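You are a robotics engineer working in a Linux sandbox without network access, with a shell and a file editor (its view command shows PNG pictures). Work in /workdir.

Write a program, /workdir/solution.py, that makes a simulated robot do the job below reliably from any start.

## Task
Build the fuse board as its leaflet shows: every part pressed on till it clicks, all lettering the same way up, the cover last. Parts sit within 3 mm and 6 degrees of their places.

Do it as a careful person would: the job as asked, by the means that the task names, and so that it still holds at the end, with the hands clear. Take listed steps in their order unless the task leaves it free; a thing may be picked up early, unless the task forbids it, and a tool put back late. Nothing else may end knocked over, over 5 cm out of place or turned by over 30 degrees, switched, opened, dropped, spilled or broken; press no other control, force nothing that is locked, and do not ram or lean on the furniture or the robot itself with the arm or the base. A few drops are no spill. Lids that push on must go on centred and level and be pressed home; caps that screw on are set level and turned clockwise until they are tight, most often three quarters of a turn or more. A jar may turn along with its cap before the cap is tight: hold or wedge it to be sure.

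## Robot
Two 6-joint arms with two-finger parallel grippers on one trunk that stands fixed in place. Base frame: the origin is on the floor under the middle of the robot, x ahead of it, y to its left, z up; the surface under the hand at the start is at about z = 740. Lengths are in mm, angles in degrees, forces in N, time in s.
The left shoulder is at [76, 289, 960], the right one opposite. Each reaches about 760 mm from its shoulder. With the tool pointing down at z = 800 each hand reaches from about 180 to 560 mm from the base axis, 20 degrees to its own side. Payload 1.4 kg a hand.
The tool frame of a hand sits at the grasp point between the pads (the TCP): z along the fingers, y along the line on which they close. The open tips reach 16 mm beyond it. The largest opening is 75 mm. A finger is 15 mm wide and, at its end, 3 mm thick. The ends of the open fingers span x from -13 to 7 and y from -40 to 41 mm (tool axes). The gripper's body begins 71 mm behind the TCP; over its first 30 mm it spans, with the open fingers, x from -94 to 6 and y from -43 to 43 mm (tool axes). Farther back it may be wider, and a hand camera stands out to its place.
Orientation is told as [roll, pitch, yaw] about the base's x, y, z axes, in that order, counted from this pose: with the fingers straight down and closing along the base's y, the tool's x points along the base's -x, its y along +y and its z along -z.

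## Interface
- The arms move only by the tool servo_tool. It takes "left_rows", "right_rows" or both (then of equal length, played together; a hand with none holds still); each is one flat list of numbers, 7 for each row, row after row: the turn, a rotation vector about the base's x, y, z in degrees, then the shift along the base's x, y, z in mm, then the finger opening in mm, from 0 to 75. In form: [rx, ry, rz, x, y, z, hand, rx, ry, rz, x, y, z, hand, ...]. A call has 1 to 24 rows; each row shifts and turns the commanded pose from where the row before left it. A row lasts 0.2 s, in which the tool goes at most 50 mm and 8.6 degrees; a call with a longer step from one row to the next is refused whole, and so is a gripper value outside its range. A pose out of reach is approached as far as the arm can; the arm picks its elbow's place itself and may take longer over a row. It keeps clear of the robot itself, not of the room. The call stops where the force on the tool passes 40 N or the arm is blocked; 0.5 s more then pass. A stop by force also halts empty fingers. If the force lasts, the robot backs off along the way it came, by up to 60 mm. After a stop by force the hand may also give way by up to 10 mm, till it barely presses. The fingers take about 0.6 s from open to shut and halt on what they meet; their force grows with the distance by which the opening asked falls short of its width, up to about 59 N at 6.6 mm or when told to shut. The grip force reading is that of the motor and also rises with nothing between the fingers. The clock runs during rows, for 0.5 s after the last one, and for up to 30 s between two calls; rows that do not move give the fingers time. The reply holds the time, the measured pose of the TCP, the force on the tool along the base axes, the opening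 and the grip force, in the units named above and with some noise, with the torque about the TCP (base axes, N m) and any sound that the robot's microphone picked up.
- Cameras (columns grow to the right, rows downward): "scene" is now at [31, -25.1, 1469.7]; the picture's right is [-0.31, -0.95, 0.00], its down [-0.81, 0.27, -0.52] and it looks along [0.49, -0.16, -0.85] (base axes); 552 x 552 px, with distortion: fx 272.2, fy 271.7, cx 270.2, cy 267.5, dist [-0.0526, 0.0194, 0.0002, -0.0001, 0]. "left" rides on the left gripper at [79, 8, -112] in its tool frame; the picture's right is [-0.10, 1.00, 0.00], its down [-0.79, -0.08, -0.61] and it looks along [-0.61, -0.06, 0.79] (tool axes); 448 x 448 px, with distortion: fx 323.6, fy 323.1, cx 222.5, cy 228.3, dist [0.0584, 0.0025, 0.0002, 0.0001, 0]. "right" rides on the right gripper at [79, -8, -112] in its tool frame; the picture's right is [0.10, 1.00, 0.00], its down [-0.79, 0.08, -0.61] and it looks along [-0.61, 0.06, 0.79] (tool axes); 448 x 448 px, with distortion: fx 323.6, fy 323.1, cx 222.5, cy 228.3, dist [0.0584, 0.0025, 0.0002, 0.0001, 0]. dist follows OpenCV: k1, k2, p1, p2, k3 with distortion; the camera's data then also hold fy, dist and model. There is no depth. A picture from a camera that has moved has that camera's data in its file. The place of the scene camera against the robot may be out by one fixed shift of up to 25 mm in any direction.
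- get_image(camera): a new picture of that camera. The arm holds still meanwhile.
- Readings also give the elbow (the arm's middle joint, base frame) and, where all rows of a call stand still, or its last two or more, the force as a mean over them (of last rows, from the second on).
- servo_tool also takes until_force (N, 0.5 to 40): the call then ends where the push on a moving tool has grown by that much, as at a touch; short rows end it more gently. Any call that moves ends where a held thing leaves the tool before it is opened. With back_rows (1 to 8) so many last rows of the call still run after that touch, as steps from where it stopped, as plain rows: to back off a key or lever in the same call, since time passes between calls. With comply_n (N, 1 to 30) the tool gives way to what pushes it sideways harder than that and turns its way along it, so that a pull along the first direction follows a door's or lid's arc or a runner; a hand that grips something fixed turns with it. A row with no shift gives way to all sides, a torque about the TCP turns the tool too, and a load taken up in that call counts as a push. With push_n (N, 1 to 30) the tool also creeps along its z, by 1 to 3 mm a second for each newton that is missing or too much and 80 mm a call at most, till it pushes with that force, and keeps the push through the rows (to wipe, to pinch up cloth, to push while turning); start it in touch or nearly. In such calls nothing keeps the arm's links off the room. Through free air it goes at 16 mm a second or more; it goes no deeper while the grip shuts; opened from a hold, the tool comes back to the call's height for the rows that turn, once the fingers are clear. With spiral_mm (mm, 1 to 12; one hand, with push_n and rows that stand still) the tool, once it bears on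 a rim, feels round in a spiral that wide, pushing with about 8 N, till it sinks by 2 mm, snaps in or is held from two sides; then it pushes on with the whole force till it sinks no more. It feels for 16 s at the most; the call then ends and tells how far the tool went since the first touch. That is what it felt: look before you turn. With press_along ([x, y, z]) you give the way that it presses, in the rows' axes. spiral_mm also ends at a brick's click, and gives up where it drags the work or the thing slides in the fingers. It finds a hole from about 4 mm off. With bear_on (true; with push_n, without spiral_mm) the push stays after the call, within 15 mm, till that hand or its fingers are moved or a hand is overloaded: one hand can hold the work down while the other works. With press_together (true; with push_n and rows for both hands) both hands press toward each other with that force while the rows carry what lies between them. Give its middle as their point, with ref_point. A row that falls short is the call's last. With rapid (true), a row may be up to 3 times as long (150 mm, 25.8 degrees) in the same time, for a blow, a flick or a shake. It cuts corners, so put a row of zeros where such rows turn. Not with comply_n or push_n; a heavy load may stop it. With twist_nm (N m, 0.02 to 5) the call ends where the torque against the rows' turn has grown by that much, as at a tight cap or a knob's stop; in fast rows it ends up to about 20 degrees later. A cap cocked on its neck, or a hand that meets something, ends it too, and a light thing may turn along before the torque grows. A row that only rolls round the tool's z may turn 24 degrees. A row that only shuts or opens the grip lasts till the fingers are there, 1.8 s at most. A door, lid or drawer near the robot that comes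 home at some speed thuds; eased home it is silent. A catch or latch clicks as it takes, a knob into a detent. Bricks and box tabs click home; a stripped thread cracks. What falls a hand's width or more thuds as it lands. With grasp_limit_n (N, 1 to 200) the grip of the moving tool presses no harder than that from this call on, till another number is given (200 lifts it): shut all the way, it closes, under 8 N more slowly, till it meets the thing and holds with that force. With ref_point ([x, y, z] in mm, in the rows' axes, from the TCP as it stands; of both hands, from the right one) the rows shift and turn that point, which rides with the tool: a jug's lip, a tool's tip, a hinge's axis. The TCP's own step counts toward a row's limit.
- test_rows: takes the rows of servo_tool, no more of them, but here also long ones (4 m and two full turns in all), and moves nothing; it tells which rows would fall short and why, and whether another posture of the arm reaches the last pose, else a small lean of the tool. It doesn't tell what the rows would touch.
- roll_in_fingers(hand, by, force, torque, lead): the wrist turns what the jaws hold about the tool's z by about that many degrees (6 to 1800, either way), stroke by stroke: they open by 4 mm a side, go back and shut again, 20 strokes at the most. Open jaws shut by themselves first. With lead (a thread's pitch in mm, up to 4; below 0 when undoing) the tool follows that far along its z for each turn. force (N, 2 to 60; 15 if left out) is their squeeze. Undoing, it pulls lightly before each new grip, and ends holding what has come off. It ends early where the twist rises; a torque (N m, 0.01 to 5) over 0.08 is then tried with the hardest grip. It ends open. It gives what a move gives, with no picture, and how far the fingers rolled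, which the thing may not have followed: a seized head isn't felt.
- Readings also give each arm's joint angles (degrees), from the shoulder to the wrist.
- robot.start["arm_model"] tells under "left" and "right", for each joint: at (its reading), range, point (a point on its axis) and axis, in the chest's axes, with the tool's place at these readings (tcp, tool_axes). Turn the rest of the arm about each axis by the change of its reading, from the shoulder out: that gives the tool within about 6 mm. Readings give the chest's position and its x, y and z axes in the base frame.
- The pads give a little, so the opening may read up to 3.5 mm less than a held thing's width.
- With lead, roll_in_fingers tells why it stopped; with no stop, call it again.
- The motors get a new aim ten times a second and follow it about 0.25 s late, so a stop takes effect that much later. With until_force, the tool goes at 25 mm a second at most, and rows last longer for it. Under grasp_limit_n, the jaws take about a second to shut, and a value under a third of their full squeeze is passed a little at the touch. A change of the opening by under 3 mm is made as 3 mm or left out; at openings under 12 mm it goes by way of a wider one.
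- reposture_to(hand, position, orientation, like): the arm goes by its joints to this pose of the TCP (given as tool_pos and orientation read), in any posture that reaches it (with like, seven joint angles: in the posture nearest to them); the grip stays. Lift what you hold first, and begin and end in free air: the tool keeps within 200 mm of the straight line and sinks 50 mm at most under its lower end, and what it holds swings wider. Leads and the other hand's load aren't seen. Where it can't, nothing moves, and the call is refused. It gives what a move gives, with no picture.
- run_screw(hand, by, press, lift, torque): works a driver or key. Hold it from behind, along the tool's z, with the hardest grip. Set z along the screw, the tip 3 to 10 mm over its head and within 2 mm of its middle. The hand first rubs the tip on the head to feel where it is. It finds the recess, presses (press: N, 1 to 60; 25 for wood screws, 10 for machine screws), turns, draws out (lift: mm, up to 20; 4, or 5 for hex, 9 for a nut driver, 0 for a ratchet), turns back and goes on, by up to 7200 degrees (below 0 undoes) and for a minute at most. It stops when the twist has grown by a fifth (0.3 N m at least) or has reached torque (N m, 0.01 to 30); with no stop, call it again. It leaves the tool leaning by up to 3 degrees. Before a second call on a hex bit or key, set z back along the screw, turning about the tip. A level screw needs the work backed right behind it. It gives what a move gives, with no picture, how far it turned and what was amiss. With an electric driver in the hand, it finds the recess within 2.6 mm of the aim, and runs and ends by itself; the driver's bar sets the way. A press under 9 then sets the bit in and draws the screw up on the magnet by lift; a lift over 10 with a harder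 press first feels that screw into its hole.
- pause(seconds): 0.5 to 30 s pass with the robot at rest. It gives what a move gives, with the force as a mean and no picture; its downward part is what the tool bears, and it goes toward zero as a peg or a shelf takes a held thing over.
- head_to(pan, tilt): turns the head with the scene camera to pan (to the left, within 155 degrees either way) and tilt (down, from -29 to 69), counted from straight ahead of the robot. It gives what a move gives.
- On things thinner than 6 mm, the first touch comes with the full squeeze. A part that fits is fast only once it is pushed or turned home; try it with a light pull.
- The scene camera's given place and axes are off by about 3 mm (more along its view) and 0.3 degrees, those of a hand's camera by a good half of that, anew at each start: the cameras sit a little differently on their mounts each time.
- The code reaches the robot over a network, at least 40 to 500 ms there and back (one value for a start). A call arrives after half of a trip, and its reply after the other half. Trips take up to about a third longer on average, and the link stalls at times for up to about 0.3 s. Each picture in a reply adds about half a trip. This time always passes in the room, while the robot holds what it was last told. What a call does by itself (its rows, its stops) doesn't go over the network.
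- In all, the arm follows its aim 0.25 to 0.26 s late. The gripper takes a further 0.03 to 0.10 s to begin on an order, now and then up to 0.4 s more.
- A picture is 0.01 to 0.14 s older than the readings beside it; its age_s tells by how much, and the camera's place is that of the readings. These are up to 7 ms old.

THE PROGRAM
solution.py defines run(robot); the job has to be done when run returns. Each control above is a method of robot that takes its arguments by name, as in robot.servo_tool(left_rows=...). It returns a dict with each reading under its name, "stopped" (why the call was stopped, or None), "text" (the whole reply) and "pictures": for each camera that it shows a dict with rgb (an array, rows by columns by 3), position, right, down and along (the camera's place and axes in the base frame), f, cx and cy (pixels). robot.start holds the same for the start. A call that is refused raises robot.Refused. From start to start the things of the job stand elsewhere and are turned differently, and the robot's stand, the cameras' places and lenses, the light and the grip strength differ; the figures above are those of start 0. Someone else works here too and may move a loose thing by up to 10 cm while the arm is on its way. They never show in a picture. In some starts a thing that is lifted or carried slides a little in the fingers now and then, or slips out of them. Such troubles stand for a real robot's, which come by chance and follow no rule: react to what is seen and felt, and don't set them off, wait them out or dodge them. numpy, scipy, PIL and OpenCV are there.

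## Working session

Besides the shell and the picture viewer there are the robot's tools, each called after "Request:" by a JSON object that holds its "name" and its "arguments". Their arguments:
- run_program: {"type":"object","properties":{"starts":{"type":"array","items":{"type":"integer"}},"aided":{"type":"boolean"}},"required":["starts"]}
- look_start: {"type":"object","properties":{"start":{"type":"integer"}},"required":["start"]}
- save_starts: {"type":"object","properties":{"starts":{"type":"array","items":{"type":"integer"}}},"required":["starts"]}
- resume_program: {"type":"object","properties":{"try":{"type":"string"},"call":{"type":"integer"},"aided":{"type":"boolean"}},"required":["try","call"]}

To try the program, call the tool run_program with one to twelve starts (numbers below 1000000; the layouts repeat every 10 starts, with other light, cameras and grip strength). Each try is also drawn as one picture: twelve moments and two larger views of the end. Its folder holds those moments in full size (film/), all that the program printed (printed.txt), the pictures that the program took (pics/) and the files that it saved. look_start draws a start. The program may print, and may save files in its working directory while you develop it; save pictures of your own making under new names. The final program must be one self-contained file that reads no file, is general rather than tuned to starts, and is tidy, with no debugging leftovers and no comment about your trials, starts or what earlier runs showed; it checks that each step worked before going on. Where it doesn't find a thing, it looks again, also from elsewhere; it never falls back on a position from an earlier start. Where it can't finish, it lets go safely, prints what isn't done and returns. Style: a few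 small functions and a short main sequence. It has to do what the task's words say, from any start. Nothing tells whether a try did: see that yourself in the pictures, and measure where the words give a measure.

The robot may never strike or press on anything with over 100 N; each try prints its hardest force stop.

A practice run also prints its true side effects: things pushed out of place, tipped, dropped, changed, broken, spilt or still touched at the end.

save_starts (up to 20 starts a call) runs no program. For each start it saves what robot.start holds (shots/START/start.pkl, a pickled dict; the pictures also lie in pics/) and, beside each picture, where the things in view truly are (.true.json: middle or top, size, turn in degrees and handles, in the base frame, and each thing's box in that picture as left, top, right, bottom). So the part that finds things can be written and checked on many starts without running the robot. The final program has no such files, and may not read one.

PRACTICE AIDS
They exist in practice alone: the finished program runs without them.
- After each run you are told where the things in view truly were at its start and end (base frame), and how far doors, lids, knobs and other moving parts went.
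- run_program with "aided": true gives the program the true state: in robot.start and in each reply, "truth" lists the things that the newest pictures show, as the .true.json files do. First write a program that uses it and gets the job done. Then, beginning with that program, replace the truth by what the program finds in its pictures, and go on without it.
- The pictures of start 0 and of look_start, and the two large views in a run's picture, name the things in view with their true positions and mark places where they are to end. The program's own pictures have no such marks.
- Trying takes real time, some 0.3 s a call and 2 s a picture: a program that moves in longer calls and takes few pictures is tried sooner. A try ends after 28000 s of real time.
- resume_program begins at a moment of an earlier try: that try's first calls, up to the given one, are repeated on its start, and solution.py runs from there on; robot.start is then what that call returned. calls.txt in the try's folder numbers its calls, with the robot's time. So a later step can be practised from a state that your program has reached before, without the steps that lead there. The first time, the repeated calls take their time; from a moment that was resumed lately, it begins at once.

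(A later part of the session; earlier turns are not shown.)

```bash
cd /workdir && cat src/a_geom.py src/b_model.py src/d_plan.py
```

```text
"""Builds the fuse board.

The head camera finds the things on the table. A planner chooses grasps and, where a part lies on its
side or too far off, places to put it down on the way. Each grasp and each fit is steered by matching
a model of the thing to the hand camera's picture. A part is hooked into its place and pressed till it clicks.
"""
import itertools
from collections import Counter, namedtuple

import cv2
import numpy as np
from numpy.linalg import inv, norm
from scipy.optimize import least_squares
from scipy.spatial.transform import Rotation

TABLE = 740.0
UP = np.array([0, 0, 1.0])


class Trouble(Exception):
    """A step did not work; look again and try anew."""


# ---------------------------------------------------------------- poses (4 x 4, mm and degrees)

def rot(*vector):
    return Rotation.from_rotvec(vector, degrees=True).as_matrix()


def rotvec(R):
    return Rotation.from_matrix(R).as_rotvec(degrees=True)


def pose(place=(0, 0, 0), R=np.eye(3)):
    T = np.eye(4)
    T[:3, :3], T[:3, 3] = R, place
    return T


def apply(T, points):
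    return points @ np.swapaxes(T[..., :3, :3], -1, -2) + (T[:3, 3] if T.ndim == 2 else T[..., None, :3, 3])


def unit(v):
    return v / np.maximum(norm(v, axis=-1, keepdims=True), 1e-9)


def raised(T, height):
    return pose((0, 0, height)) @ T


def backed(tool, way):
    return tool @ pose((0, 0, -way))


def nudged(T, change, about):
    """T shifted by change[:3] and turned by change[3:] about a point."""
    R = rot(*change[3:])
    return pose(about - R @ about + change[:3], R) @ T


def apart(A, B):
    return norm(B[:3, 3] - A[:3, 3]), norm(rotvec(B[:3, :3] @ A[:3, :3].T))


def between(A, B, share):
    turn = rotvec(B[:3, :3] @ A[:3, :3].T)
    return pose(A[:3, 3] + share * (B[:3, 3] - A[:3, 3]), rot(*share * turn) @ A[:3, :3])


# ---------------------------------------------------------------- the arms' kinematics

SIDES = ('right', 'left')
DOWN = np.diag([-1.0, 1, -1])
SHOULDER = {'left': np.array([60, 300, 960.0]), 'right': np.array([60, -300, 960.0])}
SENSE = {'left': np.array([-1, 1, 1, 1, -1, -1]), 'right': np.ones(6)}
ZERO = np.array([0, 0, 90, 90, 90, 0])
LOW, HIGH = np.array([-148, -88, 25, -88, 2, -118]), np.array([173, 118, 175, 88, 178, 118])
AXES = np.array([(0, 0, 1), (0, 1, 0), (0, 1, 0), (0, 1, 0), (-1, 0, 0), (0, 0, -1)])
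LINKS = [(0, 0, 0), (20, 0, 0), (0, 0, 264), (245, 0, 60), (0, 0, -74), (0, 0, 0)]
STAND_CORNER, INWARD_SWING = (162, 440, 853), 73
HAND_BALLS = np.array([(85, 0, -120, 21), (-44, 0, -170, 45), (-44, 0, -87, 54), (-73, 47, -61, 27),
                       (-73, -47, -61, 27), (-13, 24, -37, 45), (-13, -24, -37, 45)], float)
WRIST = np.array([-44, 0, -166.3])

# How far each arm's joints (6 angles) and shoulder (a shift) truly stand from their readings; learnt on the job.
NO_ERROR = np.zeros(9)
ERRORS = {'left': NO_ERROR, 'right': NO_ERROR}


def chain(side, q, error=None):
    """The frames of the six joints and of the tool."""
    error = ERRORS[side] if error is None else error
    turns = Rotation.from_rotvec(AXES * ((q + error[:6] - ZERO) * SENSE[side])[:, None], degrees=True).as_matrix()
    frames = [pose(SHOULDER[side] + error[6:])]
    for link, turn in zip(LINKS, turns):
        frames.append(frames[-1] @ pose(link, turn))
    return frames[1:] + [frames[-1] @ pose(-DOWN @ WRIST, DOWN)]


def tool_at(side, q, error=None):
    return chain(side, q, error)[-1]


def joints_for(side, T, error=None):
    """Joint angles for tool poses; nan where they are out of reach."""
    R, error = T[..., :3, :3], ERRORS[side] if error is None else error
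    x, y, z = np.moveaxis(T[..., :3, 3] + R @ WRIST - SHOULDER[side] - error[6:], -1, 0)
    swing = np.arctan2(y, x)
    c, s, M = np.cos(swing)[..., None], np.sin(swing)[..., None], R @ DOWN
    out, across = c * M[..., 0, :] + s * M[..., 1, :], c * M[..., 1, :] - s * M[..., 0, :]
    pitch = np.arctan2(out[..., 2], M[..., 2, 2])
    r, z = np.hypot(x, y) - 20 + 74 * np.sin(pitch), z + 74 * np.cos(pitch)
    upper, fore = 264, np.hypot(245, 60)
    bend = (r * r + z * z - upper ** 2 - fore ** 2) / (2 * upper * fore)
    bend = np.arccos(np.where(abs(bend) <= 1, bend, np.nan))
    shoulder = np.arctan2(r, z) - np.arctan2(fore * np.sin(bend), upper + fore * np.cos(bend))
    elbow = bend - np.arctan2(245, 60)
    angles = [swing, shoulder, elbow, pitch - shoulder - elbow,
              np.arcsin(np.clip(across[..., 2], -1, 1)), -np.arctan2(across[..., 0], across[..., 1])]
    return ZERO + SENSE[side] * np.degrees(np.stack(angles, -1)) - error[:6]


def leeway(side, T):
    """Roughly the degrees left to a joint's limit, to the stretched elbow, or to the robot's own trunk and stand."""
    q, balls = joints_for(side, T), apply(T, HAND_BALLS[:, :3])
    balls[..., 1] = abs(balls[..., 1])
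    post = norm(balls[..., :2] - SHOULDER['left'][:2], axis=-1) - 45
    stand = np.minimum(norm(np.maximum(0, balls - STAND_CORNER), axis=-1), post)
    room = np.min([(q - LOW).min(-1), (HIGH - q).min(-1), (q[..., 2] - 22) / 2, (INWARD_SWING - q[..., 0]) * 2,
                   (stand - HAND_BALLS[:, 3]).min(-1) / 4], 0)
    return np.where(np.isnan(room), -99, room)
from a_geom import *
# ---------------------------------------------------------------- models of the things and of the hand

# Log brightness, greenness and warmth, counted from the table's.
COLOURS = dict(table=(0, 0, 0), white=(.4, -.095, 0), back=(-.05, -.11, -.035), rail=(0, -.07, .06),
               black=(-.9, -.1, -.01), grey=(-.25, -.1, -.03), yellow=(0, .22, .5), blue=(-.35, -.14, -.4),
               green=(-.3, .38, -.05), red=(-.45, -.45, .4), brass=(-.1, .1, .38))
NAMES, TINTS = list(COLOURS), np.array(list(COLOURS.values()))
CORNERS = np.array(list(itertools.product((0, 1), repeat=3)))


def box(x, y, z, colour, mirror=''):
    """Boxes from three ranges (a number n stands for -n to n), with their mirror images."""
    spans = np.array([(-s, s) if np.isscalar(s) else s for s in (x, y, z)], float)
    signs = itertools.product(*[(1, -1) if a in mirror else (1,) for a in 'xyz'])
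    return [(np.sort(spans * np.array(s)[:, None]), colour) for s in signs]


def shifted(boxes, by):
    return [(spans + np.array(by)[:, None], colour) for spans, colour in boxes]


def spread(low, high, step):
    counts = np.maximum(1, np.round((high - low) / step)).astype(int)
    ticks = [a + (b - a) * (np.arange(n) + .5) / n for a, b, n in zip(low, high, counts)]
    return np.stack(np.meshgrid(*ticks), -1).reshape(-1, len(low))


def edge_points(low, high, step):
    """Points on a box's edges: each with the edge's direction and the way out of the box."""
    for along, corner in itertools.product(range(3), CORNERS):
        if corner[along] == 0 and high[along] - low[along] >= 4 and (corner | (high - low > .3)).all():
            way, start = np.eye(3)[along], np.where(corner, high, low)
            for p in spread(start + way, start + way * (high[along] - low[along] - 1), step):
                yield p, way, (2 * corner - 1) * (1 - way)


class Shape:
    """A thing's form and colours, made of boxes."""

    def __init__(self, boxes, step):
        self.boxes = boxes
        self.low, self.high = np.array([b[0] for b in boxes]).transpose(2, 0, 1)
        self.colour = np.array([NAMES.index(b[1]) for b in boxes])
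        self.bounds = np.array([self.low.min(0), self.high.max(0)])
        self.mid, self.size = self.bounds.mean(0), norm(np.ptp(self.bounds, axis=0))
        self.centroid = np.average((self.low + self.high) / 2, 0, (self.high - self.low).prod(1))
        self.corners = np.where(CORNERS, self.high[:, None], self.low[:, None])
        edges = np.array([e for lo, hi in zip(self.low, self.high) for e in edge_points(lo, hi, step)])
        self.points, self.ways, _ = edges[~self.holds(edges[:, 0], -.3)].transpose(1, 0, 2)
        outline = [point for point, _, _ in edge_points(*self.bounds, 20)]
        self.bulk = np.vstack([outline, np.where(CORNERS, *self.bounds), spread(*self.bounds, 35)])

    def holds(self, points, grown=0.0):
        points = points[..., None, :]
        return ((points > self.low - grown) & (points < self.high + grown)).all(-1).any(-1)

    def cast(self, T, rays, shrunk=0.0):
        """Distance, colour and normal where rays from the origin meet the shape at T."""
        eye, ways = inv(T)[:3, 3], rays @ T[:3, :3]
        rate = (1 / np.where(abs(ways) < 1e-9, 1e-9, ways)).T.astype(np.float32)[:, :, None]
        a, b = ((side - eye).T.astype(np.float32)[:, None] * rate for side in (self.low + shrunk, self.high - shrunk))
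        near = np.minimum(a, b)
        far = near.max(0)
        far[(far > np.maximum(a, b).min(0)) | (far < 0)] = np.inf
        ray, first = np.arange(len(rays)), far.argmin(1)
        face = near[:, ray, first].argmax(0)
        return far[ray, first], self.colour[first], T[:3, :3].T[face] * -np.sign(rate[face, ray])

    def resting(self, rest, spots, yaws):
        """Poses with the face that `rest` turns down on the table and the middle over the spots."""
        T = np.tile(np.eye(4), (len(spots), 1, 1))
        T[:, :3, :3] = Rotation.from_rotvec(np.outer(yaws, (0, 0, 1)), degrees=True).as_matrix() @ rest
        T[:, :2, 3] = spots - T[:, :2, :3] @ self.mid
        T[:, 2, 3] = TABLE - (self.corners @ rest[2]).min()
        return T

    def settled(self, T):
        """The resting pose nearest to T."""
        up = np.round(T[2, :3] / abs(T[2, :3]).max() * .51)
        rest = Rotation.align_vectors([(0, 0, 1), (1, 0, 0)], [up, np.roll(up, 1)])[0].as_matrix()
        return self.resting(rest, apply(T, self.mid)[None, :2], [rotvec(T[:3, :3] @ rest.T)[2]])[0]


def back_boxes():
    holder = box(31.4, (6.6, 9.4), (4, 9.6), 'back', 'y') + box((28.7, 31.4), 9.4, (4, 9.6), 'back', 'x')
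    line = box(.6, (4.4, 8.5), .05, 'grey', 'y')
    lines = [b for x in (-54, -18, 0, 18, 36, 54, 72) for b in shifted(line, (x, -54.1, 4.15))]
    return (box(109, 81, (0, 4), 'back')
            + box((104, 109), 81, (0, 12), 'back', 'x') + box(109, (76, 81), (0, 12), 'back', 'y')
            + box((102.5, 106), 77.2, (4, 17.3), 'back', 'x') + box(106, (74.4, 77.2), (4, 17.3), 'back', 'y')
            + box((91, 98), 19.4, (4, 23.6), 'back', 'x') + box(91, 12.7, (4, 4.3), 'rail')
            + box(91, (12.7, 17.6), (4, 10.5), 'rail', 'y') + box(89.8, (-62.6, -45.6), (4, 4.1), 'white') + lines
            + shifted(holder, (-45, 60, 0)) + shifted(holder, (45, 60, 0)))


def module_boxes(width, colour):
    x = width / 2
    return (box(x, 41, (5, 44), 'white') + box(x, (18, 41), (0, 5), 'white', 'y') + box(x, 22.5, (44, 66), 'white')
            + box(x - 2.7, (-15.5, -3.6), (66, 69), colour) + box(x - 3, (-17.6, -12.7), (69, 76), colour)
            + box(x - 2, (14.2, 20.2), (66, 66.2), colour))


def bar_boxes(colour):
    screws = [b for x in (4.2, 12.7, 21.1) for b in box((x - 2.6, x + 2.6), 2.6, (28, 28.4), 'rail', 'x')]
    return box(28, 6, (0, 20), colour) + box(25.9, 3.5, (20, 28), 'brass') + screws


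def cover_boxes():
    return (box(109, (23.2, 81), (44.5, 47), 'white', 'y') + box((90.4, 109), 81, (44.5, 47), 'white', 'x')
            + box(109, (78.5, 81), (0, 47), 'white', 'y') + box((106.5, 109), 81, (0, 47), 'white', 'x')
            + box(29.2, (50.5, 55.6), (47, 63), 'grey', 'y') + box((99.6, 104.6), 21.3, (47, 63), 'grey', 'x'))


def leaflet_boxes():
    return [b for k in range(10) for b in box(210, (30 * k, 30 * k + 30), (0, 3), 'white')]


# A finger's sections from tip to root: z, x from, x to, thickness (tool axes).
FINGER = [(17, -6, 6, 3), (11, -10, 6, 4), (5, -14, 7, 5), (-8, -22, 7, 7), (-26, -36, 7, 13), (-46, -52, 7, 21),
          (-66, -66, 7, 30)]
# The corners of a fingertip's outline as its hand's camera sees it: x, thickness, z.
TIP = np.array([(7, 11.2, -24), (7, 5.5, -6), (6, 2.9, 15.5), (6, 0, 15.5), (-3.1, 0, 16), (-8.2, 0, 12),
                (-23.5, 0, -8), (-34.1, 0, -26)])
CAMERA = np.array([79, 0, -112])
BODY = np.vstack([np.stack(np.meshgrid(*ticks), -1).reshape(-1, 3) for ticks in (
    [(-94, 6), range(-45, 46, 18), (-71,)], [(-74, -54, -34, -14), (-45, 45), (-71,)],
    [(-94, -44, 6), (-45, 0, 45), (-101,)], [(-84, -4), (-36, 0, 36), (-135,)], [(70, 88), (-18, 0, 18), (-107,)])])


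def finger_points(opening):
    """The corners of the fingers' sections: finger, section, corner, xyz."""
    return np.array([[[(x, k * (opening / 2 + y), z) for x in (x0, x1) for y in (0, thick)]
                      for z, x0, x1, thick in FINGER] for k in (-1, 1)], float)


def hand_points(opening):
    return np.vstack([finger_points(opening).reshape(-1, 3), BODY])


class Grasp:
    """A tool pose in a thing's frame. A hold tells the fingertips' place, their closing axis, the width and a cost."""

    def __init__(self, shape, hold, angle, flip):
        centre, axis, self.width, self.cost = hold
        self.axis, self.angle = axis, angle
        R = {'x': rot(0, 0, 90), 'y': np.eye(3), 'z': rot(-90, 0, 0)}[axis] @ rot(0, angle, 0) @ rot(0, 0, flip) @ DOWN
        way, tips = R[:, 2], apply(pose(centre, R), np.array([(-6, 0, 6), (6, 0, 6)]))
        far_side = np.where(way > 0, shape.bounds[1] - 2, shape.bounds[0] + 2)
        beyond = (tips - far_side) / np.where(abs(way) > .48, way, np.inf)
        self.T = backed(pose(centre, R), 11 + max(0, beyond.max()))
        self.opening = min(75, self.width + 16)
        self.points = apply(self.T, hand_points(self.opening))
        self.clear = not shape.holds(self.points, 1).any()


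class Touch:
    """A tool pose in a thing's frame, with the shut fingertips on its top: over its centroid, or short of that."""
    opening = 0

    def __init__(self, thing, heading, lean, short, cost):
        above, ahead = apply(thing.T, thing.shape.centroid) + 100 * UP, rot(0, 0, heading)[:, 0]
        depth, beside = (min(200, thing.shape.cast(pose(way * ahead - above) @ thing.T, -UP[None])[0][0])
                         for way in (short, 1.5 * short))
        tips = pose(above - short * ahead - depth * UP, rot(0, 0, heading) @ rot(0, lean, 0) @ DOWN)
        self.T, self.cost = inv(thing.T) @ backed(tips, 17), cost
        self.points = apply(self.T, hand_points(0))
        self.clear = beside < 150 and not thing.shape.holds(apply(backed(self.T, 10), hand_points(0))).any()


class Kind:
    """A sort of thing: its shape, its weight, the faces it may rest on and the ways to hold it."""

    def __init__(self, name, boxes, step, weight=0, rests=((0, 0, 0),), holds=(), yaws=range(0, 360, 15)):
        self.name, self.shape, self.weight, self.yaws = name, Shape(boxes, step), weight, yaws
        self.rests = [rot(*r) for r in rests]
        every = [Grasp(self.shape, h, a, f) for h in holds for a in np.arange(-150, 151, 7.5) for f in (0, 180)]
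        self.grasps, self.failed = [g for g in every if g.clear], []

    def dislike(self, grasps):
        """An extra cost, by arm and grasp, for what is like a grasp that has failed."""
< truncated lines 314-358 >
...(0, 0, 23, 0, 1.5, 0, -.5, 0, 0),
              (0, -5.5, 10, 5, 1.5, 0, -.5, 0, 0), *HOOK]
COVER_WAY = [(3, -6, 31, 4.5, 1.5, 0, 0, 0, 0), (3, -6, 16, 4.5, 1.5, 0, 0, 0, -.5),
             (-.6, -6, 15, 4.5, 1.5, 0, -1.5, 0, -1), (-.6, -5, 13, 4.5, 0, 0, -1, 0, -1.5),
             (-.5, .6, 13, 4.5, 0, 0, -.5, 2, -1.5), (0, .5, 9, 2, 0, 0, 0, 1.5, -2),
             (0, 0, 3, -1, -1, 0, 0, 0, -2), (0, 0, 2, 0, 1, 0, 0, 0, -3), (0, 0, 1.5, 0, 0, 0, 0, 0, -4)]


def way_in(kind):
    return np.array({NEUTRAL: BAR_WAY, EARTH: BAR_WAY, MAIN: MAIN_WAY, COVER: COVER_WAY}.get(kind, MODULE_WAY), float)


def off_seat(kind, seat, change):
    """A part's pose on its way: the cover turns about its top, the others about their feet."""
    return nudged(seat, change, seat[:3, 3] + 45 * UP * (kind is COVER))


class Thing:
    """A thing of some kind at a pose."""

    def __init__(self, kind, T):
        self.kind, self.shape, self.T = kind, kind.shape, T

    @property
    def middle(self):
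        return apply(self.T, self.shape.mid)

    @property
    def spot(self):
        return self.middle[:2]

    @property
    def height(self):
        """How far it is above the place where it would rest on the table."""
        return self.middle[2] - apply(self.shape.settled(self.T), self.shape.mid)[2]

    @property
    def perched(self):
        return self.height > 5

    def covers(self, spot):
        """Whether the middle of another thing on the table can't be at a spot."""
        off = abs(apply(inv(self.T), np.r_[spot, self.middle[2]]) - self.shape.mid)
        return norm(spot - self.spot) < 22 or (off < np.ptp(self.shape.bounds, axis=0) / 2 - 10).all()
from b_model import *
# ---------------------------------------------------------------- planning

CELL, MAP_START, MAP_SIZE = 4.0, np.array([-200.0, -1000.0]), (300, 500)
OFF, BARE, CLUTTER = range(3)
LOOK_FROM = 75
MOVE_COST = 6
OUTWARD = np.array([0, 12, -20, 8, 0, 0])
# Ways to drag: the hand's lean, its way short of the centroid, and a cost. At a steeper lean the pads do not hold.
TOUCHES = [(lean, 0, 0) for lean in range(-40, 21, 10)] + [(-40, 10, 2), (-40, 18, 4), (-44, 10, 7), (-44, 18, 8)]


def cells(points):
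    index = np.clip((points[..., :2] - MAP_START) / CELL + .5, 0, np.array(MAP_SIZE) - 1).astype(int)
    return index[..., 0], index[..., 1]


def disc(radius):
    return cv2.getStructuringElement(cv2.MORPH_ELLIPSE, (2 * int(radius / CELL) + 1,) * 2)


class Ground:
    """How high the things on the table stand, and how far each spot is from them and from the table's edge."""

    def __init__(self, things=(), floor=np.full(MAP_SIZE, OFF)):
        tops = np.float32(floor == CLUTTER) * 70
        for corners in sorted((c for t in things for c in apply(t.T, t.shape.corners)), key=lambda c: c[:, 2].max()):
            outline = cv2.convexHull(np.int32(np.column_stack(cells(corners)[::-1])))
            cv2.fillConvexPoly(tops, outline, float(corners[:, 2].max() - TABLE + 6))
        self.room = cv2.distanceTransform(np.uint8((floor == BARE) & (tops == 0)), cv2.DIST_L2, 5) * CELL
        self.inland = cv2.distanceTransform(np.uint8(floor != OFF), cv2.DIST_L2, 5) * CELL
        self.tops = {margin: cv2.dilate(tops, disc(margin)) + TABLE for margin in (0, 4, 16)}
        self.wrist_floor = np.max([cv2.dilate(tops, disc(r)) + h for r, h in ((36, 68), (56, 56), (72, 32))], 0) + TABLE

    def clearance(self, points, margin):
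        return (points[..., 2] - self.tops[margin][cells(points)]).min(-1)

    def wrist_clearance(self, tools):
        wrists = tools[..., :3, 3] + tools[..., :3, :3] @ WRIST
        return wrists[..., 2] - self.wrist_floor[cells(wrists)]


def lifted(side, T, height):
    """Tool poses on the way straight up from T, leaning outward as far as the reach calls for."""
    across = np.cross(unit((T[:3, 3] - SHOULDER[side]) * (1, 1, 0)), (0, 0, 1))
    shares = np.linspace(0, 1, int(height / 25) + 2)
    ways = np.array([[nudged(T, k * np.r_[0, 0, height, lean * across], T[:3, 3]) for k in shares]
                     for lean in range(0, 60, 6)])
    return ways[np.minimum(leeway(side, ways).min(1), min(3, leeway(side, T) - 1)).argmax()]


def route(side, start, goal, points, ground):
    """Joint angles that lead up, across and down, with the given points of the tool clear of the ground."""
    floors = [apply(T, points)[:, 2].min() for T in (start, goal)]
    least = min(2, leeway(side, start) - 1, leeway(side, goal) - 1)
    for level, bow in itertools.product(np.arange(min(floors), TABLE + 300, 15), (0, 1)):
        up, down = (joints_for(side, lifted(side, T, max(0, level - floor))) for T, floor in zip((start, goal), floors))
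        if np.isfinite(up).all() and np.isfinite(down).all():
            shares = np.linspace(0, 1, 3 * int(max(abs(down[-1] - up[-1]) / (4, 4, 4, 7, 7, 8))) + 4)[:, None]
            across = up[-1] + shares * (down[-1] - up[-1]) + bow * np.sin(np.pi * shares) * OUTWARD
            tools = np.array([tool_at(side, q) for q in across])
            clear = min(ground.clearance(apply(tools, points), 16).min() - 12, ground.wrist_clearance(tools).min())
            if clear > 0 and leeway(side, tools).min() > least:
                return np.vstack([up[1:], across[::3], down[::-1]])
    raise Trouble(f'the {side} arm finds no clear way')


def viewpoints(point, distance, ground):
    """Arms and tool poses from which a hand's camera sees a point, the handiest first."""
    turns = np.array(list(itertools.product(range(0, 360, 15), range(-40, 41, 10), range(-40, 41, 10))))
    tools = np.tile(pose(point), (len(turns), 1, 1))
    tools[:, :3, :3] = Rotation.from_euler('ZYX', turns, degrees=True).as_matrix() @ DOWN
    tools = tools @ pose((15, 0, -distance))
    steep = unit(apply(tools, CAMERA[None])[:, 0] - point)[:, 2]
    clear = ground.clearance(apply(tools, hand_points(75)), 16) > 20
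    free = np.array([leeway(side, tools) for side in SIDES])
    far = np.array([[norm(point - SHOULDER[side])] for side in SIDES])
    costs = np.where(clear & (free > 4), 15 * (1 - steep) + np.maximum(0, 1 - free / 35) ** 2 * 3 + far / 150, np.inf)
    order = np.argsort(costs, None)[:np.isfinite(costs).sum()]
    return [(SIDES[k // len(tools)], tools[k % len(tools)]) for k in order]


def grasp_costs(kind, poses, ground, choice=None):
    """How awkward each grasp (or touch) is, by pose, arm and grasp; inf where it can't be done."""
    choice = choice or kind.grasps
    grasps, points = np.array([g.T for g in choice]), np.array([g.points for g in choice])
    lean = np.degrees(np.arccos(np.clip(-poses[:, 2, :3] @ grasps[:, :3, 2].T, -1, 1)))
    costs = np.full((len(poses), 2, len(grasps)), np.inf)
    p, g = np.nonzero(lean < 61)
    tools = poses[p] @ grasps[g]
    clear = np.minimum(ground.wrist_clearance(tools), ground.wrist_clearance(backed(tools, LOOK_FROM))) > 0
    for arm, side in enumerate(SIDES):
        free = np.minimum(leeway(side, tools), leeway(side, backed(tools, LOOK_FROM)) + 1)
        strain = (lean[p, g] / 35) ** 2 + np.maximum(0, 1 - free / 20) ** 2 * 5
        costs[p, arm, g] = np.where(clear & (free > 4), strain, np.inf)
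    p, g = np.nonzero(np.isfinite(costs).any(1))
    for part in np.array_split(np.arange(len(p)), len(p) // 4000 + 1):
        hand = apply(poses[p[part]], points[g[part]])
        hand[:, -len(BODY):, 2] -= 8
        way = (poses[p[part], :3, :3] @ grasps[g[part], :3, 2:3]).transpose(0, 2, 1)
        hand = np.concatenate([hand - k * way for k in (0, 35, LOOK_FROM)], 1)
        cost = np.select([ground.clearance(hand, margin) > 0 for margin in (16, 4, 0)], (0, 6, 13), np.inf)
        costs[p[part], :, g[part]] += cost[:, None]
    return costs + kind.dislike(choice) + [g.cost for g in choice]


def sight_costs(kind, poses, ground):
    """How badly the hand's camera sees the thing on the way to each grasp: from too low, or past something."""
    middles = apply(poses, kind.shape.mid[None])
    ways = apply(poses, np.array([apply(backed(g.T, LOOK_FROM), CAMERA) for g in kind.grasps])) - middles
    lines = np.stack([np.float32(middles + share * ways) for share in (.1, .18, .27, .4)], 2)
    hidden = 6 * (ground.clearance(lines, 4) < 0) + 3 * (ground.clearance(lines, 16) < 0)
    return (hidden + (6 * np.maximum(0, .7 - unit(ways)[..., 2])) ** 2)[:, None]


def vacant(shape, poses, ground):
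    """Some of the poses at which a thing has room on the table, and a cost for being cramped or near its edge."""
    poses = poses[ground.room[cells(poses[:, :3, :3] @ shape.mid + poses[:, :3, 3])] > 20]
    poses = poses[ground.room[cells(apply(poses, shape.bulk))].min(1) > 14][:1500]
    under = cells(apply(poses, shape.bulk))
    cramped, edgy = (45 - ground.room[under].min(1)).clip(0), (120 - ground.inland[under].mean(1)).clip(0)
    return poses, (cramped / 14) ** 2 + (edgy / 40) ** 2


def places(kind, ground, rests):
    """Random places to put a thing down, and their costs."""
    rng = np.random.default_rng(0)
    poses = [kind.shape.resting(rest, rng.uniform((220, -560), (560, 200), (30000, 2)), rng.uniform(0, 360, 30000))
             for rest in rests]
    return vacant(kind.shape, rng.permutation(np.vstack(poses)), ground)


def fit_cost(kind, grasp, seat):
    """How well a grasp suits pressing the part on: upright, clear of its neighbour, the camera over the board."""
    inward = grasp.T[:2, 0] @ seat[:2] < 0
    if abs(grasp.angle) > 23 or grasp.axis != ('x' if kind in BARS else 'y') or grasp.points[:, 2].min() < 10.5:
        return np.inf
    if kind in (FAULT, *BREAKERS):
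        fingers = apply(grasp.T, finger_points(45))
        edges = np.linspace(fingers[:, :-1], fingers[:, 1:], 8)
        if (edges[edges[..., 2] < 67, 0] < kind.shape.bounds[0, 0] + 3).any():
            return np.inf
    return (grasp.angle / 12) ** 2 + (not inward)


Move = namedtuple('Move', 'cost thing side grasp goal final')
NO_MOVE = Move(np.inf, *[None] * 5)


def best(*moves):
    return min(moves, key=lambda move: move.cost)


def cheapest(thing, ground, goals, costs, grasps):
    """The cheapest move straight to one of the goals."""
    if not len(goals) or not grasps:
        return NO_MOVE
    ends, start = (grasp_costs(thing.kind, poses, ground, grasps) for poses in (goals, thing.T[None]))
    costs = start + ends + costs[:, None, None]
    goal, arm, grasp = np.unravel_index(costs.argmin(), costs.shape)
    return Move(costs.min(), thing, SIDES[arm], grasps[grasp], goals[goal], False)


def plan(thing, ground, goals, goal_costs):
    """The first move of the cheapest way to one of the goals, by way of places on the table if need be."""
    kind, poses, ends = thing.kind, goals, goal_costs
    start = (grasp_costs(kind, thing.T[None], ground) + sight_costs(kind, thing.T[None], ground))[0]
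    if (start + ends).min() > MOVE_COST + start.min() + ends.min():
        spots, cramped = places(kind, ground, kind.rests)
        cramped = cramped + norm(spots[:, :2, 3] - thing.spot, axis=1) / 400 + MOVE_COST
        poses, stops = np.vstack([goals, spots]), grasp_costs(kind, spots, ground)
        takes = stops + sight_costs(kind, spots, ground)
        for _ in range(3):
            onward = (takes + ends.min(0)).min((1, 2)) + cramped
            ends = np.concatenate([goal_costs, stops + onward[:, None, None]])
    end, arm, grasp = np.unravel_index((start + ends).argmin(), ends.shape)
    return Move((start + ends).min(), thing, SIDES[arm], kind.grasps[grasp], poses[end], end < len(goals))


def plan_fit(thing, ground, board, seat):
    """The first move of the cheapest way of a part into its seat."""
    kind, high = thing.kind, way_in(thing.kind)[0, :6]
    high[2] = board.shape.bounds[1, 2] + 18 - seat[2]
    seats = [pose(seat, rot(0, 0, turn)) for turn in ((0, 180) if kind is COVER else (0,))]
    above = board.T @ np.array([[off_seat(kind, T, high) @ g.T for g in kind.grasps] for T in seats])
    free = np.stack([leeway(side, above) for side in SIDES], 1)
    costs = grasp_costs(kind, board.T @ seats, Ground()) + [fit_cost(kind, g, np.array(seat)) for g in kind.grasps]
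    return plan(thing, ground, board.T @ seats, costs + np.where(free > 3, np.maximum(0, 2 - free / 7) ** 2, np.inf))


def plan_aside(thing, ground, spot):
    """A move that takes a thing well away from a spot."""
    goals, cramped = places(thing.kind, ground, thing.kind.rests[:1])
    gaps = norm(apply(goals, thing.shape.bulk)[..., :2] - spot, axis=-1).min(1, initial=220)
    costs = cramped + norm(goals[:, :2, 3] - thing.spot, axis=1) / 200 + (220 - gaps) / 8
    move = plan(thing, ground, goals, grasp_costs(thing.kind, goals, ground) + costs[:, None, None])
    return move._replace(final=False)


def plan_drag(thing, ground):
    """A move that draws a lying part, or the board, over the table to where it is handier."""
    kind, outline = thing.kind, apply(thing.T, thing.shape.points[::5])
    shifts = [rot(0, 0, heading) @ (way, 0, 0) for heading in range(0, 360, 15) for way in (20, 35, 50, 70, 90, 120)]
    shifts = [s for s in shifts if ground.room[cells(outline + np.linspace(unit(s) * 14, s, 12)[:, None])].min() > 4]
    if not shifts or kind is COVER or (kind in SMALL and thing.middle[2] > TABLE + 20):
        return NO_MOVE
    goals = np.array([pose(shift) @ thing.T for shift in shifts])
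    touches = [Touch(thing, heading, *way) for heading in range(0, 360, 20) for way in TOUCHES]
    touches = [touch for touch in touches if touch.clear]
    if kind in SMALL:
        onward = np.minimum(grasp_costs(kind, goals, ground) + sight_costs(kind, goals, ground), 40).min((1, 2))
        onward += norm(goals[:, :2, 3] - (350, -150), axis=1) / 50
    else:
        onward = unhandy(goals) + 3
    return cheapest(thing, ground, goals, onward + norm(shifts, axis=1) / 50, touches)


def unhandy(poses):
    """How badly the back lies for the right arm, which does best with the rail across its reach."""
    out = poses[..., :2, 3] - SHOULDER['right'][:2]
    askew = np.degrees(np.arcsin(np.clip((unit(out) * poses[..., :2, 0]).sum(-1), -1, 1)))
    return ((norm(out, axis=-1) - 410) / 35) ** 2 + (askew / 11) ** 2


def plan_back(board, ground):
    """A move that carries or draws the board to a handier place."""
    rng = np.random.default_rng(0)
    bearings, reaches, askews = rng.normal((15, 420, 0), (15, 45, 15), (30000, 3)).T
    outward = np.column_stack([np.cos(np.radians(bearings)), np.sin(np.radians(bearings))])
    spots = SHOULDER['right'][:2] + reaches[:, None] * outward
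    goals = board.shape.resting(np.eye(3), spots, bearings + askews + rng.choice((-90, 90), 30000))
    goals, cramped = vacant(board.shape, goals, ground)
    turns = np.degrees(np.arccos(np.clip(goals[:, :2, 0] @ board.T[:2, 0], -1, 1)))
    costs = unhandy(goals) + cramped + norm(goals[:, :2, 3] - board.spot, axis=1) / 50 + turns / 90
    return best(cheapest(board, ground, goals, costs, board.kind.grasps), plan_drag(board, ground))
```

```bash
cd /workdir && sed -n 175,230p src/b_model.py; cat src/e_arm.py
```

```text
        self.name, self.shape, self.weight, self.yaws = name, Shape(boxes, step), weight, yaws
        self.rests = [rot(*r) for r in rests]
        every = [Grasp(self.shape, h, a, f) for h in holds for a in np.arange(-150, 151, 7.5) for f in (0, 180)]
        self.grasps, self.failed = [g for g in every if g.clear], []

    def dislike(self, grasps):
        """An extra cost, by arm and grasp, for what is like a grasp that has failed."""
        costs = np.zeros((len(SIDES), len(grasps)))
        for side, failed in self.failed:
            costs[SIDES.index(side)] += [3 * (apart(g.T, failed.T)[1] < 20) for g in grasps]
        return costs


def module(name, width, colour):
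    holds = [((width / 9, 0, 57), 'y', 45, 0), ((5, 0, 60), 'y', 45, 1), ((0, 0, 54), 'x', width, .6),
             ((0, 33, 22), 'z', 44, 2), ((0, -33, 22), 'z', 44, 2),
             ((0, 28, 32), 'x', width, 1.5), ((0, -28, 32), 'x', width, 1.5)]
    return Kind(name, module_boxes(width, colour), 2, width / 18, [(0, 0, 0), (0, -90, 0), (0, 90, 0)], holds)


def bar(name, colour):
    holds = [((0, 0, 15), 'x', 56, 0), ((0, 0, 18.5), 'x', 56, 1), ((0, 0, 15), 'y', 12, 0),
             ((0, 0, 14.2), 'z', 28.4, 1)]
    return Kind(name, bar_boxes(colour), 1.5, .5, [(0, 0, 0), (90, 0, 0)], holds)


RAIL = [((0, 0, 11.6), 'y', 35, 0)]
BACK = Kind('back', back_boxes(), 4, 2.5, holds=RAIL)
COVER = Kind('cover', cover_boxes(), 4, 1.5, holds=[((0, y, 56), 'y', 5, 0) for y in (-53, 53)], yaws=range(0, 180, 10))
LEAFLET = Kind('leaflet', leaflet_boxes(), 12, rests=[(61, 0, 0)], yaws=range(-130, -49, 10))
NEUTRAL, EARTH = bar('blue neutral bar', 'blue'), bar('green earth bar', 'green')
MAIN, FAULT = module('main isolator', 35.6, 'red'), module('fault current breaker', 35.6, 'grey')
B25, B20, B16, B6 = (module(c + ' breaker', 17.6, c) for c in ('yellow', 'blue', 'black', 'green'))

BARS, BREAKERS = (NEUTRAL, EARTH), (B25, B20, B16, B6)
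MODULES = (MAIN, FAULT, *BREAKERS)
SMALL = (*MODULES, *BARS)

# The leaflet's steps: each part and its place in the back's frame (x along the rail, y toward the holders).
STEPS = [(NEUTRAL, (-45, 60, 4)), (EARTH, (45, 60, 4)), (MAIN, (-72, 0, 5.3)), (FAULT, (-36, 0, 5.3)),
         (B25, (-9, 0, 5.3)), (B20, (9, 0, 5.3)), (B16, (27, 0, 5.3)), (B16, (45, 0, 5.3)),
         (B6, (63, 0, 5.3)), (B6, (81, 0, 5.3)), (COVER, (0, 0, 12))]

# Ways into a seat: shift along, turn about and push along the board's x, y, z. The part comes down leaning and
# beside its place, slides till its low edge meets the seat's wall, and straightens.
BAR_WAY = [(-2.5, 2.5, 13, 15, 4, 0, 0, 0, 0), (-2.5, 2.5, 6, 15, 4, 0, 0, 0, -1), (.6, -.3, 5, 15, 4, 0, 1, -1.2, -1),
           (.6, -.3, 4, 14, 3, 2, 1, -1.2, -1.2), (.6, -.3, 3, 12, 2, -2, 1, -1.2, -1.4),
           (.5, -.4, 1.5, 3, 0, 0, .6, -1, -2), (0, 0, 1.5, 0, 0, 0, 0, 0, -4)]
HOOK = [(0, -5.5, 3.5, 5, 1, 0, -.5, 0, -1), (0, .5, 3.5, 5, 1, 0, -.7, 1.3, -1), (0, .3, 1.5, 0, .5, 0, -.7, 1.2, -2),
        (0, 0, 1.5, 0, 0, 0, -.7, 0, -5)]
MAIN_WAY = [(3, -4.5, 24, 5, 0, 0, 0, 0, 0), (3, -4.5, 10, 5, 1, 0, 0, 0, 0), *HOOK]
MODULE_WAY = [(6, 0, 24, 0, 1.5, 0, 0, 0, 0), (0, 0, 23, 0, 1.5, 0, -.5, 0, 0),
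              (0, -5.5, 10, 5, 1.5, 0, -.5, 0, 0), *HOOK]
COVER_WAY = [(3, -6, 31, 4.5, 1.5, 0, 0, 0, 0), (3, -6, 16, 4.5, 1.5, 0, 0, 0, -.5),
             (-.6, -6, 15, 4.5, 1.5, 0, -1.5, 0, -1), (-.6, -5, 13, 4.5, 0, 0, -1, 0, -1.5),
             (-.5, .6, 13, 4.5, 0, 0, -.5, 2, -1.5), (0, .5, 9, 2, 0, 0, 0, 1.5, -2),
from c_vision import *
from d_plan import *
# ---------------------------------------------------------------- moving an arm

PARK = {'left': pose((240, 450, 1000), rot(0, 0, 30) @ DOWN), 'right': pose((240, -450, 1000), rot(0, 0, -30) @ DOWN)}
STIFFNESS = np.radians([80e3, 83e3, 76e3, 10e3, 10e3, 10e3])
FRICTION, FRICTION_BY_REACH = np.array([.38, .25, 1.1, 1.03, 1.13, .84]), np.array([0, .0036, 0, 0, 0, 0])
GENTLE, FIRM = 25, 200
LIKELY_ERROR = np.array([.3, .5, .5, 4, 2, 2, 30, 30, 30])


class Arm:
    """An arm with soft joints. Each joint is aimed past its goal by the lag that its friction causes."""

    def __init__(self, robot, side):
        self.robot, self.side, self.opening, self.squeeze = robot, side, 75.0, FIRM
        self.held, self.grasp, self.emptied = None, None, False
        self.bias, self.friction, self.moves = np.array([0, -.3, 0, -.1, 0, 0]), FRICTION, 0
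        self.sightings, self.clicks, ERRORS[side] = [], 0, NO_ERROR
        self.note(robot.start)
        view = View(robot.start['pictures'][side])
        self.mount = mount_votes(view, self.reading, self.width) - norm(MOUNT_SHIFTS, axis=1) / 80
        self.reset()

    @property
    def T(self):
        return tool_at(self.side, self.q)

    @property
    def parked(self):
        return apart(self.T, PARK[self.side])[0] < 40

    def note(self, reply):
        turn = Rotation.from_euler('xyz', reply[self.side + '_orientation'], degrees=True)
        self.reading = pose(reply[self.side + '_tool_pos'], turn.as_matrix() @ DOWN)
        self.q, self.width = joints_for(self.side, self.reading, NO_ERROR), reply[self.side + '_width']
        self.reply = self.listen(reply)

    def listen(self, reply):
        """Counts the parts that are heard to click on, less those that pop off."""
        heard = ''.join(line for line in reply['text'].splitlines() if line.startswith('heard'))
        self.clicks += heard.count('snap') - heard.count('pop')
        return reply

    def calibrate(self, shape, T):
        """Learns the arm's errors from a thing that is seen at T and must rest on the table; returns its pose anew."""
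        seen, middle = inv(self.T) @ T, pose(shape.mid)
        trust = min(1.3, shape.size / 110) * np.array([70, 70, 70, .5])
        self.sightings = self.sightings[-14:] + [(self.q, seen @ middle, (shape.settled(T) @ middle)[2], trust)]
        ahead = pose(SHOULDER[self.side] + (290, 0, 0), DOWN)
        home = joints_for(self.side, ahead, NO_ERROR)

        def misfit(error):
            off = [((tool_at(self.side, q, error) @ U)[2] - rest) * weight for q, U, rest, weight in self.sightings]
            drift = (tool_at(self.side, home, error) - ahead)[:3, 3]
            return np.r_[np.ravel(off), error / LIKELY_ERROR, drift / (2, 2, 4)]

        fit = least_squares(misfit, ERRORS[self.side], loss='soft_l1', f_scale=2, x_scale=LIKELY_ERROR, ftol=.01)
        ERRORS[self.side] = fit.x
        return self.T @ seen

    def reset(self):
        """Makes the commanded pose known by sending the arm to where it is."""
        self.aim = self.q
        self.note(self.robot.reposture_to(hand=self.side, position=list(self.reply[self.side + '_tool_pos']),
                                          orientation=list(self.reply[self.side + '_orientation'])))

    def send(self, aims, free=False):
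        """Runs the command through joint angles and returns what was told. In free air a stop is a trouble."""
        rows, told, aims = [], '', np.clip(aims, LOW + .5, HIGH - .5)
        for A, B in itertools.pairwise(tool_at(self.side, q, NO_ERROR) for q in [self.aim, *aims]):
            count = int(max(np.divide(apart(A, B), (48, 8.3)))) + 1
            rows += [[*rotvec(B[:3, :3] @ A[:3, :3].T) / count, *(B - A)[:3, 3] / count, self.opening]] * count
        for first in range(0, len(rows), 24):
            reply = self.robot.servo_tool(**{self.side + '_rows': np.ravel(rows[first:first + 24]).tolist()},
                                          grasp_limit_n=self.squeeze)
            told += reply['text']
            self.note(reply)
            if reply['stopped'] or 'out of reach' in told:
                self.emptied = 'left the tool' in told
                self.reset()
                if free or self.emptied:
                    raise Trouble(f'the {self.side} arm {reply["stopped"] or "fell short"}')
                return told
        self.aim = aims[-1]
        return told

    def torque_shift(self, q, force, point):
        """How far to aim the joints past their angles to push with a force at a point."""
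        frames = np.array(chain(self.side, q)[:6])
        axes = np.einsum('ijk,ik->ij', frames[:, :3, :3], AXES) * SENSE[self.side][:, None]
        return np.cross(axes, point - frames[:, :3, 3]) @ force / STIFFNESS

    def lag(self, q, way):
        """How far the joints trail their aims when they turn the given ways."""
        tool = tool_at(self.side, q)
        reach = norm((backed(tool, 100)[:3, 3] - SHOULDER[self.side])[:2])
        lag = self.bias + way * (self.friction + reach * FRICTION_BY_REACH)
        if self.held:
            thing, T = self.held
            lag += self.torque_shift(q, thing.kind.weight * UP, apply(tool @ T, thing.shape.mid))
        return lag

    def follow(self, path, free=True):
        """Moves the joints along a path; in free air the lags are learnt from where they end."""
        at, aim, aims, way, run = self.q, self.aim, [], np.zeros(6), np.zeros(6)
        for q in path:
            moving = abs(q - at) > .06
            turning = moving & (np.sign(q - at) != way)
            way, run = np.where(moving, np.sign(q - at), way), run * ~turning + abs(q - at) * moving
            if not aims:
                aims.append(np.where(turning, at + self.lag(at, .8 * way), aim))
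            at, aim = np.where(moving, q, at), np.where(moving, q + self.lag(q, way), aim)
            aims.append(aim)
        told = self.send(aims + [aim], free)
        if free and apart(self.T, tool_at(self.side, at))[0] > 30:
            self.reset()
            raise Trouble(f'the {self.side} arm is off its way')
        if free:
            self.moves += 1
            miss = np.clip(at - self.q, -1, 1) * np.minimum(1, run) * max(.15, 1 / (self.moves + 2))
            self.bias, self.friction = self.bias + miss, self.friction + miss * way / 3
        return told

    def joints(self, tools):
        path = joints_for(self.side, np.array(tools))
        if not ((LOW < path) & (path < HIGH)).all():
            raise Trouble(f'the {self.side} arm does not reach there')
        return path

    def line(self, T, step=10, free=True):
        count = int(max(np.divide(apart(self.T, T), (step, step / 3)))) + 1
        return self.follow(self.joints([between(self.T, T, k / count) for k in range(1, count + 1)]), free)

    def travel(self, T, ground):
        """Goes to a pose by the lowest way that clears the things on the table."""
        points = hand_points(self.opening)
        if self.held:
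            points = np.vstack([points, apply(self.held[1], self.held[0].shape.bulk)])
        self.follow(route(self.side, self.T, T, points, ground))

    def grip(self, opening):
        self.opening = opening
        return self.send([self.aim] * 2)

    def press(self, point, sideways=0, rocking=0):
        """Pushes down at a point, harder and harder and rocking to and fro; tells whether something clicked."""
        q = self.q
        for step, force in enumerate(range(9, 40, 3)):
            push = sideways + force * (rocking * (-1) ** step - UP)
            told = self.follow([q + self.torque_shift(q, push, point)], free=False)
            if 'snap' in told or 'stopped' in told:
                break
        if force > 30:  # near its force limit the robot may have dropped the command unannounced
            self.reset()
        return 'snap' in told

    def relax(self):
        """Eases a push down to one that the joints' friction holds."""
        aim = self.q + self.lag(self.q, 0) + self.torque_shift(self.q, -3 * UP, self.T[:3, 3])
        self.send(np.linspace(self.aim, aim, 4)[1:])

    def look(self):
        """A picture from the hand's camera, whose true place on the hand is learnt from the fingertips in it."""
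        view = View(self.listen(self.robot.get_image(camera=self.side))['pictures'][self.side])
        if not self.held and self.width > 50:
            self.mount += mount_votes(view, self.reading, self.width)
        view.T = self.T @ pose(MOUNT_SHIFTS[self.mount.argmax()]) @ inv(self.reading) @ view.T
        view.hide_hand(self.T, self.width)
        return view
```

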